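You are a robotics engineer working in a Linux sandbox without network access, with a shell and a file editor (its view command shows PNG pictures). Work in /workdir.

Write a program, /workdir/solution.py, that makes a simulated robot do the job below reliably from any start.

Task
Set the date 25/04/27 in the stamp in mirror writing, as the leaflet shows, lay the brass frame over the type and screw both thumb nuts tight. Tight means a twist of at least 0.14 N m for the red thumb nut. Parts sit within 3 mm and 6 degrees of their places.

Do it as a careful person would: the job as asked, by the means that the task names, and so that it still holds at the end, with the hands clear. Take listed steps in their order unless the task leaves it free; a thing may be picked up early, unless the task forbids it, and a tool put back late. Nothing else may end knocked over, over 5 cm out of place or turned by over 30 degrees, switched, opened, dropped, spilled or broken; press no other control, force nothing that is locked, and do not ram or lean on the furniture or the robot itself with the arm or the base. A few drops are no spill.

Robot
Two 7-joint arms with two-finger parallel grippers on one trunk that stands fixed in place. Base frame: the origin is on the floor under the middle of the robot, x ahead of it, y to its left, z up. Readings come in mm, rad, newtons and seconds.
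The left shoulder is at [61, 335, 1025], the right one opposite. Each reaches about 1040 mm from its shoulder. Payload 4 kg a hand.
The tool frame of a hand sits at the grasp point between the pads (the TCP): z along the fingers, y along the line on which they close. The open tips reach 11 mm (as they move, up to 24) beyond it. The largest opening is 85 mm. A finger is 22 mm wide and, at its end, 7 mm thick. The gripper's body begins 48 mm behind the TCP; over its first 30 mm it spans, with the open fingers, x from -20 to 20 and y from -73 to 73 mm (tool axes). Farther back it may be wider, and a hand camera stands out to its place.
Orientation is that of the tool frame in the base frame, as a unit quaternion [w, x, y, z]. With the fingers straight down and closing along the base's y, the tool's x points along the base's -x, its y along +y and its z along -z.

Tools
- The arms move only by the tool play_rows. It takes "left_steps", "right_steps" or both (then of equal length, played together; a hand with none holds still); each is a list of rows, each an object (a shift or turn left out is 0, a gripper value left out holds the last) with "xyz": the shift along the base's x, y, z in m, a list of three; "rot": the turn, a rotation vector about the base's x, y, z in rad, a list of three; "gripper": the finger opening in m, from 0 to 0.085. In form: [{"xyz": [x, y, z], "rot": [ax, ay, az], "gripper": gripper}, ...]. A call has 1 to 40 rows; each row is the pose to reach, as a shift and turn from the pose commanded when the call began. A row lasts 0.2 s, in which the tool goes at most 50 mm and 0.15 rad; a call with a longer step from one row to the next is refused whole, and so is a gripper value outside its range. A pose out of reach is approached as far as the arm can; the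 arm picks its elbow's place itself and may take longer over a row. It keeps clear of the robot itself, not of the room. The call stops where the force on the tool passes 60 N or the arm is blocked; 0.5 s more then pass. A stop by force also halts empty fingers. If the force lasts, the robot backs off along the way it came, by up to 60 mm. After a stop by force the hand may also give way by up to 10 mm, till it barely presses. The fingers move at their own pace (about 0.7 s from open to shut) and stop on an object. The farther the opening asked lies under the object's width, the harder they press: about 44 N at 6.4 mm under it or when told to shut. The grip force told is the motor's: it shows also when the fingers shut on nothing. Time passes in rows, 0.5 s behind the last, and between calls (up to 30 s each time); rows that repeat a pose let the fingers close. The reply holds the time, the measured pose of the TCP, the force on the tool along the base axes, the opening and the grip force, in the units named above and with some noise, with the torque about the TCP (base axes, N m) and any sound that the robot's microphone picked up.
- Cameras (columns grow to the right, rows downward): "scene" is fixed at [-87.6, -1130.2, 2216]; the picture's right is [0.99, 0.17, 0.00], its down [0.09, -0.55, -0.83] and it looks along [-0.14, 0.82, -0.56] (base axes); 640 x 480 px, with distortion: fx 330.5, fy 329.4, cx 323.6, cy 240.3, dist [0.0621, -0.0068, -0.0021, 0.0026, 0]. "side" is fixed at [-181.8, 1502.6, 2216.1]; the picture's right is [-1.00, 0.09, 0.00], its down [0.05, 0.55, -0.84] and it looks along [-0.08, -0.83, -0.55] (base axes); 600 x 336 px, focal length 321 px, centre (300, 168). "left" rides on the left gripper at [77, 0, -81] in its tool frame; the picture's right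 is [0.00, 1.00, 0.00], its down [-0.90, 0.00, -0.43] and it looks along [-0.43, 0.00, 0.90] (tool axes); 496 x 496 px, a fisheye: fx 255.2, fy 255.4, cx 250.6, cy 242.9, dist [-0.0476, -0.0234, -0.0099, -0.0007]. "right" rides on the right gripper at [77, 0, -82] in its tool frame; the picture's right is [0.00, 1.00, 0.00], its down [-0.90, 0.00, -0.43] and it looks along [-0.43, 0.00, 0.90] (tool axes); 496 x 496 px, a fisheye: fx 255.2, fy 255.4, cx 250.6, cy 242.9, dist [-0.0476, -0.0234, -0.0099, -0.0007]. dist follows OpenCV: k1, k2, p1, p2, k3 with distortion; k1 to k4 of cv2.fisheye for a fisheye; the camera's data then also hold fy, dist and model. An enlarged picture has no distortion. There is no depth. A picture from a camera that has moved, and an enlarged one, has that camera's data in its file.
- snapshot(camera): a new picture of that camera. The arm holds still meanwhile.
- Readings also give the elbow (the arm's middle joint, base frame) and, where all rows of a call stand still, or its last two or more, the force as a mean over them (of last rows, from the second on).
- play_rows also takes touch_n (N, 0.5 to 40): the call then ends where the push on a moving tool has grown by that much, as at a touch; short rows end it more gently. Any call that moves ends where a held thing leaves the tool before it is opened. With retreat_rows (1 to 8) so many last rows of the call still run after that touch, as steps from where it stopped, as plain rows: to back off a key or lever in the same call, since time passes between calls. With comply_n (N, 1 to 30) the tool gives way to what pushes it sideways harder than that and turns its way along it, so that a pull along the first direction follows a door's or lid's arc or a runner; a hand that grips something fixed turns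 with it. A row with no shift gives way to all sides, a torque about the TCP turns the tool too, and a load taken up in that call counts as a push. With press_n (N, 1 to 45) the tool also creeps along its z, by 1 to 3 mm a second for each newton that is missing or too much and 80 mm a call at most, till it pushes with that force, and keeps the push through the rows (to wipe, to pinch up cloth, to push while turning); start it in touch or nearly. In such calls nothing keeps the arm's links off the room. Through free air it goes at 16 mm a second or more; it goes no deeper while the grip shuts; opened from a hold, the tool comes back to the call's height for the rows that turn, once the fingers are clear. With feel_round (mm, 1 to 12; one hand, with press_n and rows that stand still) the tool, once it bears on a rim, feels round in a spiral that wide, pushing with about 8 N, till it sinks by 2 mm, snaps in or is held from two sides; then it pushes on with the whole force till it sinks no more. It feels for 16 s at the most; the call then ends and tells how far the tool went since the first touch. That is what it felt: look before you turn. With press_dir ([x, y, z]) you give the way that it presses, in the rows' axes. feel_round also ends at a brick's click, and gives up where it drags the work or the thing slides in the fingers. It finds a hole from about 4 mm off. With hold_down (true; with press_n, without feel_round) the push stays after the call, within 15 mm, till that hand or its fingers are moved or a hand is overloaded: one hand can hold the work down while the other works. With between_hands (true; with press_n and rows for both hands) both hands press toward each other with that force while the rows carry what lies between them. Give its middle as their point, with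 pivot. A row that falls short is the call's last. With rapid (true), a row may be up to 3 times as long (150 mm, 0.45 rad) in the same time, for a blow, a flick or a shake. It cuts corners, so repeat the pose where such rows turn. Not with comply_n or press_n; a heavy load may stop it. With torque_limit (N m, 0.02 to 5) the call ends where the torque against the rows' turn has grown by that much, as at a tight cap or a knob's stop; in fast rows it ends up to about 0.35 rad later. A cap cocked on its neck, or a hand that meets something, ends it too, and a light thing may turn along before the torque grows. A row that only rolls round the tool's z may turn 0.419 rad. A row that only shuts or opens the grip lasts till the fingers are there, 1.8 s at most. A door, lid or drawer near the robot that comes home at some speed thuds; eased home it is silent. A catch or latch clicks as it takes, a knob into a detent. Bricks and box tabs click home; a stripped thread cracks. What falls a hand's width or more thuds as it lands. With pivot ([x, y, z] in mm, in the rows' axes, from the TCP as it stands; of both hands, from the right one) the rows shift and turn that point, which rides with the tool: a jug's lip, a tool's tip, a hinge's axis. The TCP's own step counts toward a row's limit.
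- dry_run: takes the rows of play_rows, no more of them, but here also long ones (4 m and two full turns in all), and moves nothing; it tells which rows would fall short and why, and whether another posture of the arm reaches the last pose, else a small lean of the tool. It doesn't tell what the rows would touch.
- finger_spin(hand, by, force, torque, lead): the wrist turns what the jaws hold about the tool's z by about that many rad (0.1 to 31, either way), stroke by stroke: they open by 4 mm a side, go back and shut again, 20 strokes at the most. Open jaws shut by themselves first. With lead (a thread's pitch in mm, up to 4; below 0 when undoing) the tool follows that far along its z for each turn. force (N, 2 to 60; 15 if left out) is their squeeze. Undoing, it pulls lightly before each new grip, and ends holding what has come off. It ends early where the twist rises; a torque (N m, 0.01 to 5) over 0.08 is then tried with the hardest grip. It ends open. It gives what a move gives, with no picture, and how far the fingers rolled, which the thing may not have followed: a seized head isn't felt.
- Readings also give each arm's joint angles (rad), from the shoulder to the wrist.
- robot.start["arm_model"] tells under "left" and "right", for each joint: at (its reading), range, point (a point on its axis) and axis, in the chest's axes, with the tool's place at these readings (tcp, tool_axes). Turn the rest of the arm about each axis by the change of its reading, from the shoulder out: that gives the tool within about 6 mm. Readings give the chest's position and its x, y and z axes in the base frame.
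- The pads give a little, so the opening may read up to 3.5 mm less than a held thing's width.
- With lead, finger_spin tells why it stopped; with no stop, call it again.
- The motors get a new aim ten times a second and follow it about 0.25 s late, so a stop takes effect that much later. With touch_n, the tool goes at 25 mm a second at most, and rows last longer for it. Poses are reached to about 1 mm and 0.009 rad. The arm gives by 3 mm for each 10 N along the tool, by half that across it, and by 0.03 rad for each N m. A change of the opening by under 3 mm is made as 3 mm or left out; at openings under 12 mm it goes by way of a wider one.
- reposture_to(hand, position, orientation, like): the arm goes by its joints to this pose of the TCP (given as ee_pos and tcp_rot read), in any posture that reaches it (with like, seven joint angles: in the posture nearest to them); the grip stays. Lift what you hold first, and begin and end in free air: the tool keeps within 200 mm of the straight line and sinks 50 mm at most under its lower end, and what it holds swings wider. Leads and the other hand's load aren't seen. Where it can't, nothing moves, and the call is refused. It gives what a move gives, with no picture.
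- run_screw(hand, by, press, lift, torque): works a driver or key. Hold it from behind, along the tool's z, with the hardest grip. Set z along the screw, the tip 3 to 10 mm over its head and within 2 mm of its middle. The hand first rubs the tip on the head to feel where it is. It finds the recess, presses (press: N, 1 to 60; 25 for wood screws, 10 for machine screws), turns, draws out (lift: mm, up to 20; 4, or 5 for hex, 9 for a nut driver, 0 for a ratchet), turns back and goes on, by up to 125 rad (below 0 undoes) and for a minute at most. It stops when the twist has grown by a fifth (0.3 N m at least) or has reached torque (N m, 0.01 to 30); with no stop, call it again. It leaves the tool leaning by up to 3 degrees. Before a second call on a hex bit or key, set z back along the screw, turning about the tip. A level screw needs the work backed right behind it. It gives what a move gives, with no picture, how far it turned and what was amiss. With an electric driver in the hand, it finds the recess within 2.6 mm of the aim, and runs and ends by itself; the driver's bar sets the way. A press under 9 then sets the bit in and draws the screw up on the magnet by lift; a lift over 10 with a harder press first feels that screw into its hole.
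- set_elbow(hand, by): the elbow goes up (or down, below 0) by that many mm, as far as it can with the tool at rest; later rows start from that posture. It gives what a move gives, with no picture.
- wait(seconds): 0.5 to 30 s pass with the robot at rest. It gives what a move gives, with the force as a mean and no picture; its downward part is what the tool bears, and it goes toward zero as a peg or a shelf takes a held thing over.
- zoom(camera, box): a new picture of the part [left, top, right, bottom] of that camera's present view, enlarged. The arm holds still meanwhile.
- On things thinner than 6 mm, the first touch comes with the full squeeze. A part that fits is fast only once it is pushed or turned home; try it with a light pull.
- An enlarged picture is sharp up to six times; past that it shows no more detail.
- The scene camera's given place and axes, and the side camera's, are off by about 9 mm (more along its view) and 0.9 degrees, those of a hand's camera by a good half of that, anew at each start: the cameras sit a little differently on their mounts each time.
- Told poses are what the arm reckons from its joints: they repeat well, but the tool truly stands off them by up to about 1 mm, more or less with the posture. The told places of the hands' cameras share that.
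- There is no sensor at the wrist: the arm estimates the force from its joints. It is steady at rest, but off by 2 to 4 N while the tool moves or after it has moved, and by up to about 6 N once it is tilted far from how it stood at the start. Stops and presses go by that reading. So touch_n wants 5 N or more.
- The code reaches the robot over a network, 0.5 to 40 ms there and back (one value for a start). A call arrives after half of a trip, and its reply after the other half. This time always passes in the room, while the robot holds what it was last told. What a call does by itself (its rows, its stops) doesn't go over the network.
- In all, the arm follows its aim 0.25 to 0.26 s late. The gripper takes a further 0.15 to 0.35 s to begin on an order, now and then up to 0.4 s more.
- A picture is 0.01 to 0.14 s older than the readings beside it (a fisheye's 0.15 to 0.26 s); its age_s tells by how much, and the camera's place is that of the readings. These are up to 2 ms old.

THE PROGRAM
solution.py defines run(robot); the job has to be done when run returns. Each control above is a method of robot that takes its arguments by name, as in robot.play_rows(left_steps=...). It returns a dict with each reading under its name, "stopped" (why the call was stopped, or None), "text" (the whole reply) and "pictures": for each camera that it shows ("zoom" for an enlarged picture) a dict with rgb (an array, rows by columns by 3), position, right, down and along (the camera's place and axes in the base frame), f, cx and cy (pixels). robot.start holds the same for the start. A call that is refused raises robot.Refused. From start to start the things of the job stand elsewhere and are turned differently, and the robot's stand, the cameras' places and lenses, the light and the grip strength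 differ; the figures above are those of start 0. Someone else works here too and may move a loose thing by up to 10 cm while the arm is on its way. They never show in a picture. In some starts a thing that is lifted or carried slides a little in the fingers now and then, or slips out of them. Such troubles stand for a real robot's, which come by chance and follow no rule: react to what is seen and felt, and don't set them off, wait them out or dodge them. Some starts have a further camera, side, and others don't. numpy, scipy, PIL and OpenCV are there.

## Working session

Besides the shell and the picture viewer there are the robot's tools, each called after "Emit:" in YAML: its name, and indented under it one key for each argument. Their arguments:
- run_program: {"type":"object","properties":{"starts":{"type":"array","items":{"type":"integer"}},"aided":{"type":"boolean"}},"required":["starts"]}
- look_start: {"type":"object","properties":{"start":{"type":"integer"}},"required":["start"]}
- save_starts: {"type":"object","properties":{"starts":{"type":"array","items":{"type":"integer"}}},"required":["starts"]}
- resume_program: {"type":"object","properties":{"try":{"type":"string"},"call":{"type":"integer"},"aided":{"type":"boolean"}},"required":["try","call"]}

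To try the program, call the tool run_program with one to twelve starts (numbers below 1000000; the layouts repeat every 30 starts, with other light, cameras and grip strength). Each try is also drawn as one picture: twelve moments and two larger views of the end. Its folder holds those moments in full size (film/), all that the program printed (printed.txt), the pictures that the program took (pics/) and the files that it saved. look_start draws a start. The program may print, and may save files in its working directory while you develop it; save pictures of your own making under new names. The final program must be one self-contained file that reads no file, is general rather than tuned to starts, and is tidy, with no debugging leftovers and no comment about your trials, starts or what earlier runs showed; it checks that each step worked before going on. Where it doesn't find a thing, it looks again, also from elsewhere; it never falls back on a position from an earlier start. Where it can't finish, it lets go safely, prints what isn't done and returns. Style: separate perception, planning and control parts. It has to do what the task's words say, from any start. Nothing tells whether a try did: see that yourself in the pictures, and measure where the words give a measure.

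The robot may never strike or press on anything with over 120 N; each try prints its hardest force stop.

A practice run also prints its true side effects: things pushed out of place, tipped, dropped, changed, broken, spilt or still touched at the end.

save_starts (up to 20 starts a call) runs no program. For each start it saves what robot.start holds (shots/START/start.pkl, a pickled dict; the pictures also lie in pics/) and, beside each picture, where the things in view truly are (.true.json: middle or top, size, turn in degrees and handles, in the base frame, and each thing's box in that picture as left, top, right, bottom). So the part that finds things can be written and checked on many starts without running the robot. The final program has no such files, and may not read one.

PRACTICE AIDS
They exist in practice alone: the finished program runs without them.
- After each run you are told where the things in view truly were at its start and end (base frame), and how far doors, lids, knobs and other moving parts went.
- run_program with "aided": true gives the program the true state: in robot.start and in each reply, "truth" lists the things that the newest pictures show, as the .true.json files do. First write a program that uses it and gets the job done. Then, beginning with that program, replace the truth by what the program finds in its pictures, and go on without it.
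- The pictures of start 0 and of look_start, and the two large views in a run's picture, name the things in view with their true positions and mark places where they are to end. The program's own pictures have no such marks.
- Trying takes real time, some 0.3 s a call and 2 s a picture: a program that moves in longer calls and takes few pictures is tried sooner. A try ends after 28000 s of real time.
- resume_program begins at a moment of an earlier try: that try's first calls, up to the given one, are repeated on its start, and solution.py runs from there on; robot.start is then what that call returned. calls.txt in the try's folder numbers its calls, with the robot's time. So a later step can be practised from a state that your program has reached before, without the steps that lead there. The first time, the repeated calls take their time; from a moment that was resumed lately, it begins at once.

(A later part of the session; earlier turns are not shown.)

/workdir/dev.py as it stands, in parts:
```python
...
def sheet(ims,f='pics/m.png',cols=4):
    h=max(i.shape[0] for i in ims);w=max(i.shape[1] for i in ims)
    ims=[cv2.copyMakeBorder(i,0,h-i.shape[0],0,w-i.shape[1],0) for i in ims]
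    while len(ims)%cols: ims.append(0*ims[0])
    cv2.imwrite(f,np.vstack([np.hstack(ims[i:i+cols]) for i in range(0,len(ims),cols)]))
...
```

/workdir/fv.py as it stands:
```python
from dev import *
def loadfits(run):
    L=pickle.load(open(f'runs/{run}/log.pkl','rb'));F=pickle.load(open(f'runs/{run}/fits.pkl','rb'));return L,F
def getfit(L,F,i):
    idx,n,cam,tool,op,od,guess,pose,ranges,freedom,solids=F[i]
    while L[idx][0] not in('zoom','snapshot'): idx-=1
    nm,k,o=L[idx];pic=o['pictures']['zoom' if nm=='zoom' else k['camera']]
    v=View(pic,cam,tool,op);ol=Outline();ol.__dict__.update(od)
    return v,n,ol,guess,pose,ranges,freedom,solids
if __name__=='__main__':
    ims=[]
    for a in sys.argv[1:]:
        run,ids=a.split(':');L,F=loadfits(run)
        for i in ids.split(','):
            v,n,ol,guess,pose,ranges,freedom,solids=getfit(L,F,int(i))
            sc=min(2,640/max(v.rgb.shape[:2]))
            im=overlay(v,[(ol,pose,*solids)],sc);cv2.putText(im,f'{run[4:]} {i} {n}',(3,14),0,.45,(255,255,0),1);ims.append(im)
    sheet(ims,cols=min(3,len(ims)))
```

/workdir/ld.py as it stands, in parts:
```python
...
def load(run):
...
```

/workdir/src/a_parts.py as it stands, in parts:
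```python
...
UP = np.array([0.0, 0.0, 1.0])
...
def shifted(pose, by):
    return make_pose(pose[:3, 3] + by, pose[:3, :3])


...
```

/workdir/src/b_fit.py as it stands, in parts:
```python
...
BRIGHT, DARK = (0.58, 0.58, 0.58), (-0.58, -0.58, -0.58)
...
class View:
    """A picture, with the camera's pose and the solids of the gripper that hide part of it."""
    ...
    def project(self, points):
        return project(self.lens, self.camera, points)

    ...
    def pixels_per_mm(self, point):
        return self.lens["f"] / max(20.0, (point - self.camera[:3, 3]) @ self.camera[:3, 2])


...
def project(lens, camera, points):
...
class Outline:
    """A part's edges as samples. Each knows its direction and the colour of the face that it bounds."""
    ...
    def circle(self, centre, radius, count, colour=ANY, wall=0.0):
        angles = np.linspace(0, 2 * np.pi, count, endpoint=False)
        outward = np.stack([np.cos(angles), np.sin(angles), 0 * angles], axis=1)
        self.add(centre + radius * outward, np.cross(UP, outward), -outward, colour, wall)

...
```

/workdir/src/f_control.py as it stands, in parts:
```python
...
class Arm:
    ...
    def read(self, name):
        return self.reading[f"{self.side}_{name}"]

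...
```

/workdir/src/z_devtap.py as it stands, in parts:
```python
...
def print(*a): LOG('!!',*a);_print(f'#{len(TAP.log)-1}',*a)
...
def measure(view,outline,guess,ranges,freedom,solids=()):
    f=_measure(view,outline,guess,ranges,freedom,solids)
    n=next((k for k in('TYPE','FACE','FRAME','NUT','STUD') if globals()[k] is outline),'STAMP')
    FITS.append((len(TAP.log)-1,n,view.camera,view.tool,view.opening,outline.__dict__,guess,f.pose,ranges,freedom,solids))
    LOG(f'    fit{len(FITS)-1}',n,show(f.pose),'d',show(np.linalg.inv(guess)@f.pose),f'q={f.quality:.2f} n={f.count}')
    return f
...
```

```bash
cd /workdir && cat > cache.py <<'EOF'
# keeps the fitted pictures of a run (as png-compressed) plus the context, for offline work
from fv import *
import os,gc,re
def build(run):
    L,F=loadfits(run);txt=open(f'runs/{run}/log.txt').read().split('\n');ctx={};stack=[];strokes={1:0,-1:0};end=0;step=''
    for l in txt:
        if l.startswith('> '):
            w=l.split()[1]
            if w in('nut_gap','put_nut_on','stroke'): end=int(re.search(r'\[(-?1)',l)[1])
            if w not in('stamp',): step=w
        m=re.match(r'< stroke \(np.float64\((.*?)\)',l)
        if m: strokes[end]+=float(m[1])/2/np.pi
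        m=re.match(r'\s+fit(\d+)',l)
        if m: ctx[int(m[1])]=(step,end,strokes.get(end))
    out=[];prev=None
    for i in range(len(F)):
        v,n,ol,guess,pose,ranges,freedom,solids=getfit(L,F,i)
        if F[i][0]!=prev:
            lens={k:x for k,x in v.lens.items() if k!='rgb'}
            out.append(dict(run=run,call=F[i][0],png=cv2.imencode('.png',v.rgb)[1],lens=lens,cam=v.camera,tool=v.tool,op=v.opening,ctx=ctx[i],fits=[]));prev=F[i][0]
        out[-1]['fits'].append(dict(i=i,n=n,guess=guess,pose=pose,solids=solids,npts=len(ol.points)))
    pickle.dump(out,open(f'cache/{run}.pkl','wb'))
def recs(pat,step=None):
    for f in sorted(glob.glob(f'cache/{pat}*.pkl')):
        for r in pickle.load(open(f,'rb')):
            if step is None or r['ctx'][0] in step: yield r
def vw(r): return View({**r['lens'],'rgb':cv2.imdecode(r['png'],1)},r['cam'],r['tool'],r['op'])
def first(r,n): return next((f for f in r['fits'] if f['n']==n),None)
if __name__=='__main__':
    os.makedirs('cache',exist_ok=True)
    for run in sorted(os.listdir('runs')):
        if run[:3] in sys.argv[1:]: build(run);gc.collect()
EOF
python3 cache.py 012; du -sh cache; df -h /workdir | tail -1; cat > t13.py <<'EOF'
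from cache import *
ims=[];n={}
for r in recs('012',['nut_gap']):
    f=first(r,'NUT')
    if not f: continue
    k=r['run'],r['ctx'][1];n[k]=n.get(k,0)+1
    if n[k]>4 or r['ctx'][1]<0 and r['run'][-2:] not in('62','63'): continue
    v=vw(r);c=v.project(f['pose'][None,:3,3])[0];s=v.pixels_per_mm(f['pose'][:3,3])
    im=cv2.resize(cv2.getRectSubPix(v.rgb[...,::-1].copy(),(int(26*s),int(30*s)),(c[0],c[1]-3*s)),(195,225));cv2.putText(im,f"{r['run'][-2:]} {r['ctx'][1]} {r['ctx'][2]:.1f}",(3,14),0,.5,(255,255,0),1);ims.append(im)
sheet(ims,cols=8)
EOF
python3 t13.py
```

```text
161M	cache
/dev/vda        252G  3.3G   78G   4% /
```

View /workdir/pics/m.png

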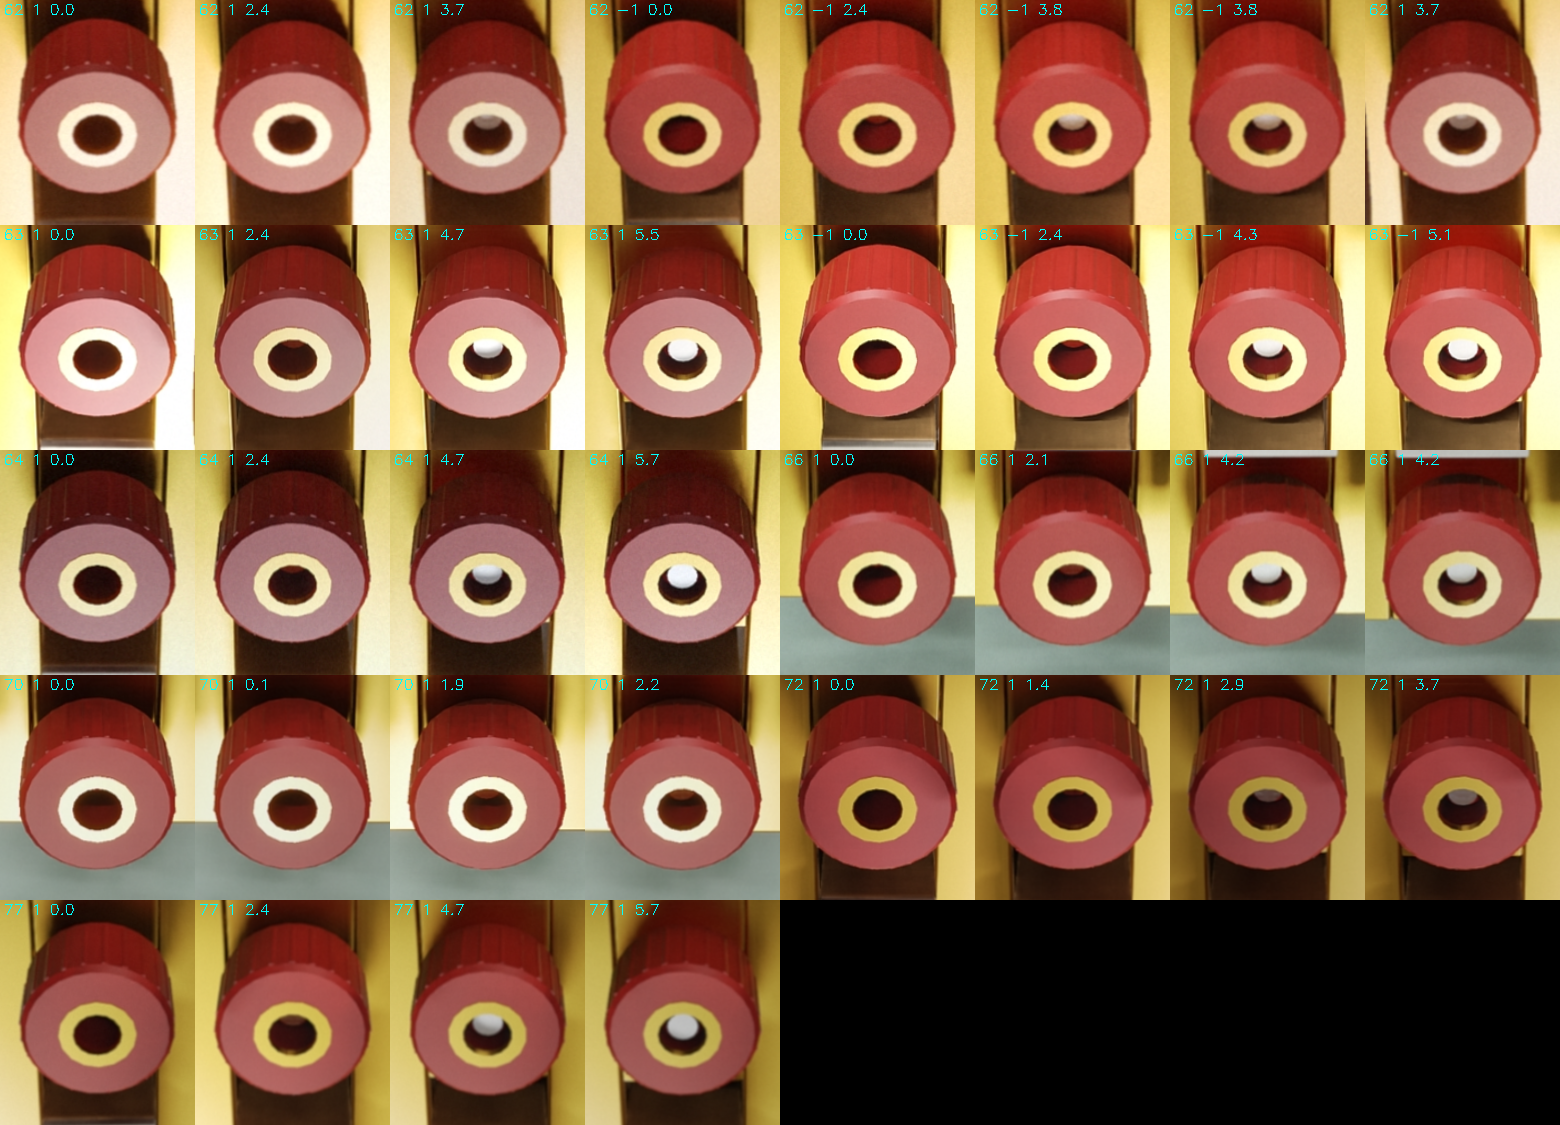

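```bash
cd /workdir && cat > t13.py <<'EOF'
from cache import *
TIP=Outline();TIP.circle((0,0,0),2.0,40,BRIGHT)
k=TIP.points[:,0]>1.0
for n in("points","tangents","inward","colours","walls"): setattr(TIP,n,getattr(TIP,n)[k])
RING=Outline();RING.circle((0,0,0),5.2,24,(0,1,0));RING.circle((0,0,0),3.27,18,DARK)
res={}
for r in recs('012',['nut_gap']):
    f=first(r,'NUT')
    if not f: continue
    v=vw(r)
    n=measure(v,RING,f['pose'],[1,1,0,0,0,0],[2,2,0.0,0,0,0])
    g=shifted(n.pose,-3.5*UP)
    t=measure(v,TIP,g,[0,0,2.5,0,0,0],[0,0,3,0,0,0])
    d=n.pose[2,3]-t.pose[2,3]
    res.setdefault((r['run'][-2:],r['ctx'][1]),[]).append(f"{r['ctx'][2]:.1f}:{d+r['ctx'][2]:.2f}({n.quality:.1f},{t.quality:.1f})" if r['ctx'][2]>2.5 else f"[{n.quality:.1f},{t.quality:.1f}]")
for k,v in res.items(): print(k,' '.join(v))
EOF
python3 t13.py
```

```text
('62', 1) [1.0,0.8] [1.0,1.0] 3.7:7.81(1.0,1.0) 3.7:7.77(1.0,1.0) 5.7:7.76(0.9,1.0)
('62', -1) [1.0,1.0] [1.0,1.0] 3.8:7.70(1.0,1.0) 3.8:7.70(1.0,1.0) 4.1:8.14(1.0,1.0) 6.3:8.12(1.0,1.0)
('63', 1) [1.0,0.8] [1.0,1.0] 4.7:7.91(0.9,1.0) 5.5:7.91(0.9,1.0) 5.5:7.92(0.9,1.0) 6.2:7.98(1.0,1.0)
('63', -1) [1.0,0.2] [1.0,1.0] 4.3:7.83(0.9,1.0) 5.1:7.82(0.9,1.0) 5.1:7.81(0.9,1.0) 6.4:8.26(1.0,1.0) 6.5:8.27(1.0,1.0)
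('64', 1) [1.0,0.8] [1.0,1.0] 4.7:7.78(0.9,1.0) 5.7:7.78(0.9,1.0) 5.7:7.77(0.9,1.0) 6.2:7.80(1.0,1.0)
('64', -1) [1.0,0.2] [1.0,1.0] 4.7:7.76(0.9,1.0) 4.7:7.74(0.9,1.0) 5.1:8.18(0.9,1.0) 6.4:8.15(1.0,1.0)
('66', 1) [1.0,0.5] [1.0,1.0] 4.2:7.91(0.9,1.0) 4.2:7.91(0.9,1.0) 4.6:7.88(0.9,1.0) 4.6:7.88(0.9,1.0) 6.3:8.01(1.0,1.0)
('66', -1) [1.0,0.0] [1.0,1.0] 4.1:7.92(0.9,1.0) 5.3:7.82(0.9,1.0) 5.3:7.83(0.9,1.0) 6.5:7.89(1.0,1.0) 6.7:8.24(1.0,1.0) 6.9:8.27(1.0,1.0) 7.1:8.66(1.0,1.0) 7.1:8.69(1.0,1.0) 7.5:9.07(1.0,1.0)
('70', 1) [1.0,0.6] [1.0,0.8] [1.0,1.0] [1.0,1.0] 3.7:7.83(0.9,1.0) 4.4:7.84(0.9,1.0) 4.8:7.84(0.9,1.0) 4.8:7.86(0.9,1.0) 5.3:7.83(0.9,1.0)
('70', -1) [1.0,0.8] [1.0,0.8] 3.8:7.82(1.0,1.0) 5.8:7.81(1.0,1.0) 5.8:7.82(1.0,1.0) 6.0:8.20(1.0,1.0) 6.1:8.18(1.0,1.0)
('72', 1) [1.0,0.0] [1.0,0.8] 2.9:7.84(1.0,1.0) 3.7:7.85(1.0,1.0) 3.7:7.84(1.0,1.0) 5.5:7.86(0.9,1.0)
('72', -1) [1.0,0.8] [1.0,1.0] 4.7:7.73(0.9,1.0) 5.3:7.74(0.9,1.0) 5.3:7.73(0.9,1.0) 6.6:8.18(1.0,1.0) 6.6:8.20(1.0,1.0)
('77', 1) [1.0,0.1] [1.0,1.0] 4.7:7.65(0.9,1.0) 5.7:7.65(0.9,1.0)
('77', -1) [1.0,0.0] [1.0,1.0] 4.5:7.59(0.9,1.0) 4.5:7.59(0.9,1.0) 6.5:8.01(1.0,1.0) 6.9:8.15(1.0,1.0)
```

```bash
cd /workdir && grep -E "fit(2|3|4|5|6|7|21|22|23|24|25|26|27|28|29) |< lower" runs/012_start64/log.txt | head -22| cut -c1-150; grep -E "fit(7|8|9|10|11|12) " runs/012_start70/log.txt| cut -c1-150;  grep -E "fit(8|9|10|11|12|13|14|15) " runs/012_start74/log.txt| cut -c1-150; python3 fv.py 012_start64:22,26,7 012_start70:8,12 012_start74:11
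```

```text
    fit2 TYPE [400.64 676.85 758.71   0.    -0.   -45.58] d [ 0.96 -0.28 -0.18  0.   -0.    0.15] q=0.98 n=58
    fit3 TYPE [681.3  369.82 812.74  -0.03   0.64 -37.  ] d [-2.12 -0.14  0.13 -0.02  0.51  0.01] q=0.82 n=38
    fit4 TYPE [681.64 369.58 812.34  -0.02   1.18 -37.02] d [-1.7  -0.12 -0.26 -0.01  1.06 -0.01] q=0.87 n=38
    fit5 TYPE [682.6  369.04 811.06   0.01  -0.31 -37.05] d [ 1.12  0.14 -1.26  0.03 -1.49 -0.02] q=1.00 n=38
    fit6 STAMP [633.51 407.55 753.5    0.     0.   -36.87] d [0.36 0.54 0.01 0.   0.   0.15] q=0.98 n=83
    fit7 TYPE [683.86 369.94 792.18  -0.1   -0.04 -37.08] d [-0.12  0.02  0.12  0.01  0.06 -0.01] q=1.00 n=30
< lower 0.3706239279449619
< lower 0.27212192417403
< lower -0.194759011146175
    fit21 TYPE [347.22 731.13 758.79  -0.    -0.   -45.52] d [ 0.8  -0.14 -0.1  -0.   -0.    0.22] q=1.00 n=58
    fit22 TYPE [640.57 402.43 811.93  -0.22  -0.19 -36.9 ] d [-0.16  0.05  0.24  0.01 -0.11 -0.01] q=0.94 n=34
    fit23 STAMP [633.42 407.5  753.52   0.     0.   -36.9 ] d [-0.05  0.09  0.14  0.    0.   -0.04] q=0.95 n=79
    fit24 TYPE [639.36 403.46 790.79   0.03  -0.53 -36.88] d [-1.72 -0.07 -0.33 -0.01 -0.49  0.01] q=0.82 n=38
    fit25 TYPE [639.15 403.66 790.45   0.04  -1.8  -36.89] d [-2.02 -0.04 -0.67 -0.   -1.76  0.01] q=0.97 n=38
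    fit26 TYPE [639.1  403.68 790.51   0.04  -1.82 -36.88] d [-0.05 -0.01  0.06 -0.   -0.02  0.01] q=0.97 n=38
    fit27 STAMP [633.55 407.61 753.48   0.     0.   -36.95] d [ 0.03  0.16 -0.04  0.    0.   -0.06] q=0.98 n=58
< lower 11.921872862634473
    fit28 TYPE [640.73 402.64 792.22  -0.04  -0.19 -36.86] d [-0.05 -0.08 -0.08 -0.01 -0.04  0.  ] q=1.00 n=30
    fit29 STAMP [633.51 407.76 753.31   0.     0.   -37.02] d [-0.12  0.1  -0.17  0.    0.   -0.06] q=0.97 n=60
< lower 2.1166954790423915
< lower -0.45366023331871475
< lower -0.19284262319717982
    fit7 TYPE [ 680.64 -193.61  759.92   -0.     -0.   -137.57] d [-0.98 -0.66  0.06 -0.   -0.   -0.74] q=0.97 n=58
    fit8 TYPE [ 582.71 -518.26  813.49   -0.06    0.35 -125.24] d [-2.25  0.13  0.17  0.02  0.38 -0.02] q=0.78 n=36
    fit9 TYPE [ 582.06 -519.05  812.45   -0.07    1.44 -125.26] d [-1.23  0.06 -0.87  0.02  1.47 -0.04] q=0.89 n=36
    fit10 TYPE [ 581.5  -519.77  811.44   -0.07   -0.39 -125.24] d [ 0.94 -0.04 -0.99 -0.01 -1.83  0.01] q=0.94 n=34
    fit11 STAMP [ 607.35 -482.85  754.49    0.      0.   -125.25] d [ 0.03 -0.19 -0.11  0.    0.    0.03] q=0.97 n=90
    fit12 TYPE [ 581.09 -519.38  791.92    0.12    0.12 -125.28] d [-0.02 -0.01  0.    0.    0.01 -0.02] q=0.91 n=34
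    fit8 TYPE [718.83 374.23 758.74  -0.     0.   -92.21] d [-0.11 -1.26  0.38 -0.    0.    0.22] q=0.98 n=59
    fit9 TYPE [752.61 150.39 810.88   0.05   0.21 -99.21] d [-2.35  0.17 -0.05  0.03  0.01 -0.03] q=0.47 n=36
    fit10 TYPE [752.12 148.35 806.51   0.03  -0.24 -99.19] d [-0.25  0.01 -4.42  0.   -0.45 -0.01] q=0.84 n=38
    fit11 TYPE [752.11 148.27 806.4    0.03  -0.19 -99.18] d [ 0.08  0.01 -0.11  0.    0.05  0.01] q=0.87 n=38
    fit12 STAMP [761.73 209.77 752.85   0.     0.   -99.06] d [ 0.56 -0.28 -0.11  0.    0.   -0.01] q=1.00 n=76
    fit13 TYPE [751.45 147.48 790.41   0.13   0.21 -99.17] d [ 0.02 -0.01  0.03 -0.   -0.1   0.02] q=0.84 n=38
    fit14 TYPE [751.24 146.21 787.22   0.13  10.73 -99.17] d [ 1.32 -0.02 -3.15 -0.   10.42 -0.01] q=0.76 n=38
    fit15 TYPE [751.1  145.36 785.49   0.14  13.85 -99.17] d [ 1.17  0.   -1.55  0.    3.12 -0.  ] q=0.79 n=38
```

View /workdir/pics/m.png

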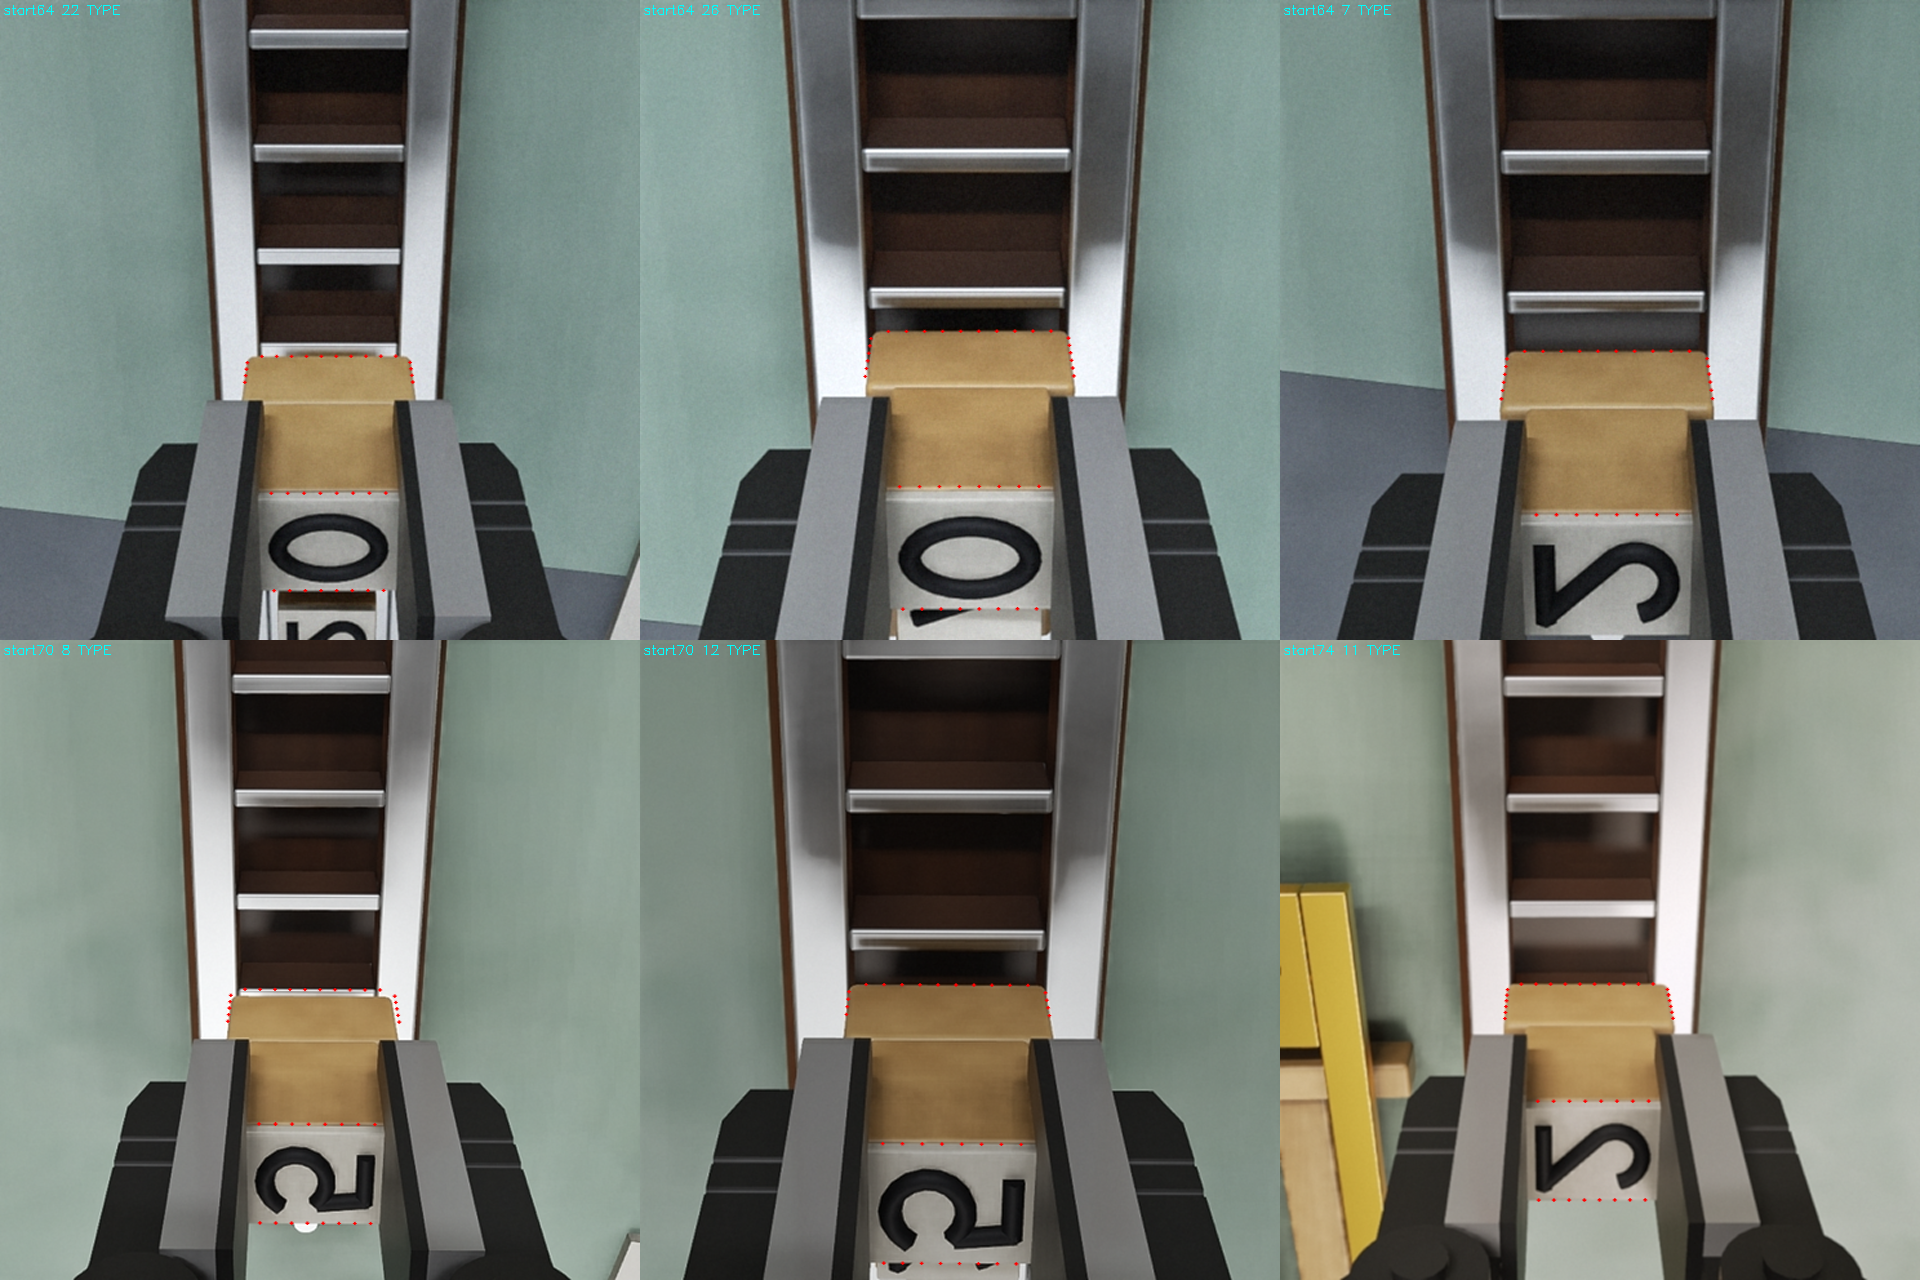

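```bash
cd /workdir && sed -n 305,326p src/b_fit.py; for s in runs/012*; do echo $s $(grep '< lower' $s/log.txt | awk '{printf "%.1f ",$3}'); done
```

```text
        if not hits:
            break
        pose = pose @ nudge(np.linalg.solve(matrix, vector))
        quality, count = float(np.mean(hits)), len(hits)
    return Fit(pose, quality, count)


def measure(view, outline, guess, ranges, freedom, solids=()):
    """Searches within `ranges` of the guess, then fits finely."""
    return fit_pose([view], outline, sweep_pose([view], outline, guess, ranges, solids), freedom, solids, guess)


def track(view, outline, guess, near, far, solids=()):
    """Measures a part that should be where it was. `near` and `far` are (ranges, freedom)."""
    fit = measure(view, outline, guess, *near, solids)
    if fit.quality < 0.85:
        wider = measure(view, outline, guess, *far, solids)
        wider = measure(view, outline, wider.pose, np.divide(far[0], 4), far[1], solids)
        if wider.good and wider.quality > fit.quality + 0.1:
            return wider
    return fit

runs/012_start62 0.9 -0.5 -0.2 -1.8 9.6 9.2 0.5 1.8 -0.6 0.2 -0.6 -0.3 0.1 0.4 -0.3
runs/012_start63 -0.3 -0.7 -1.1 1.7 -1.0 -0.7 -0.8 14.9 12.6 0.8 19.3 0.9 1.4 4.3 1.5
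runs/012_start64 0.4 0.3 -0.2 11.9 2.1 -0.5 -0.2 -0.3 0.9 0.5 1.2 0.3
runs/012_start66 0.6 0.6 -0.4 -0.2 1.7 13.6 3.4 -0.2 -0.7 -1.0 -0.1 1.0 1.7
runs/012_start68 1.3 -0.1 -0.1 -0.6 -0.3 -0.5 -0.4 9.7 8.8 0.3 -0.7
runs/012_start70 -0.2 0.2 -0.2 -0.5 -0.3 -0.4 -0.7 -0.3 0.2 0.6 1.3
runs/012_start72 -0.1 -0.4 -0.3 -0.4 -0.3 -0.4 -0.7 -0.6 17.3 17.5 17.0 18.9 18.6 -0.1 -1.0 -0.2
runs/012_start74 -0.1 11.5 0.2 -0.1 -0.1 -0.4 -0.4 -0.3 -0.4 7.3 -0.9 0.1
runs/012_start75 5.7 8.8 7.7 -0.5 -0.3 1.2 -0.5 -0.5 -0.7 -1.0 1.7 5.5
runs/012_start76 -0.5 -0.2 -0.2 0.1 3.2
runs/012_start77 0.0 0.7 0.5 0.7 0.3 0.3 0.1 9.0 0.4 18.8 17.8 -0.3 0.4 -0.3
runs/012_start79 -0.6 -0.3 -0.8 11.0 15.1 5.7 -3.3
```

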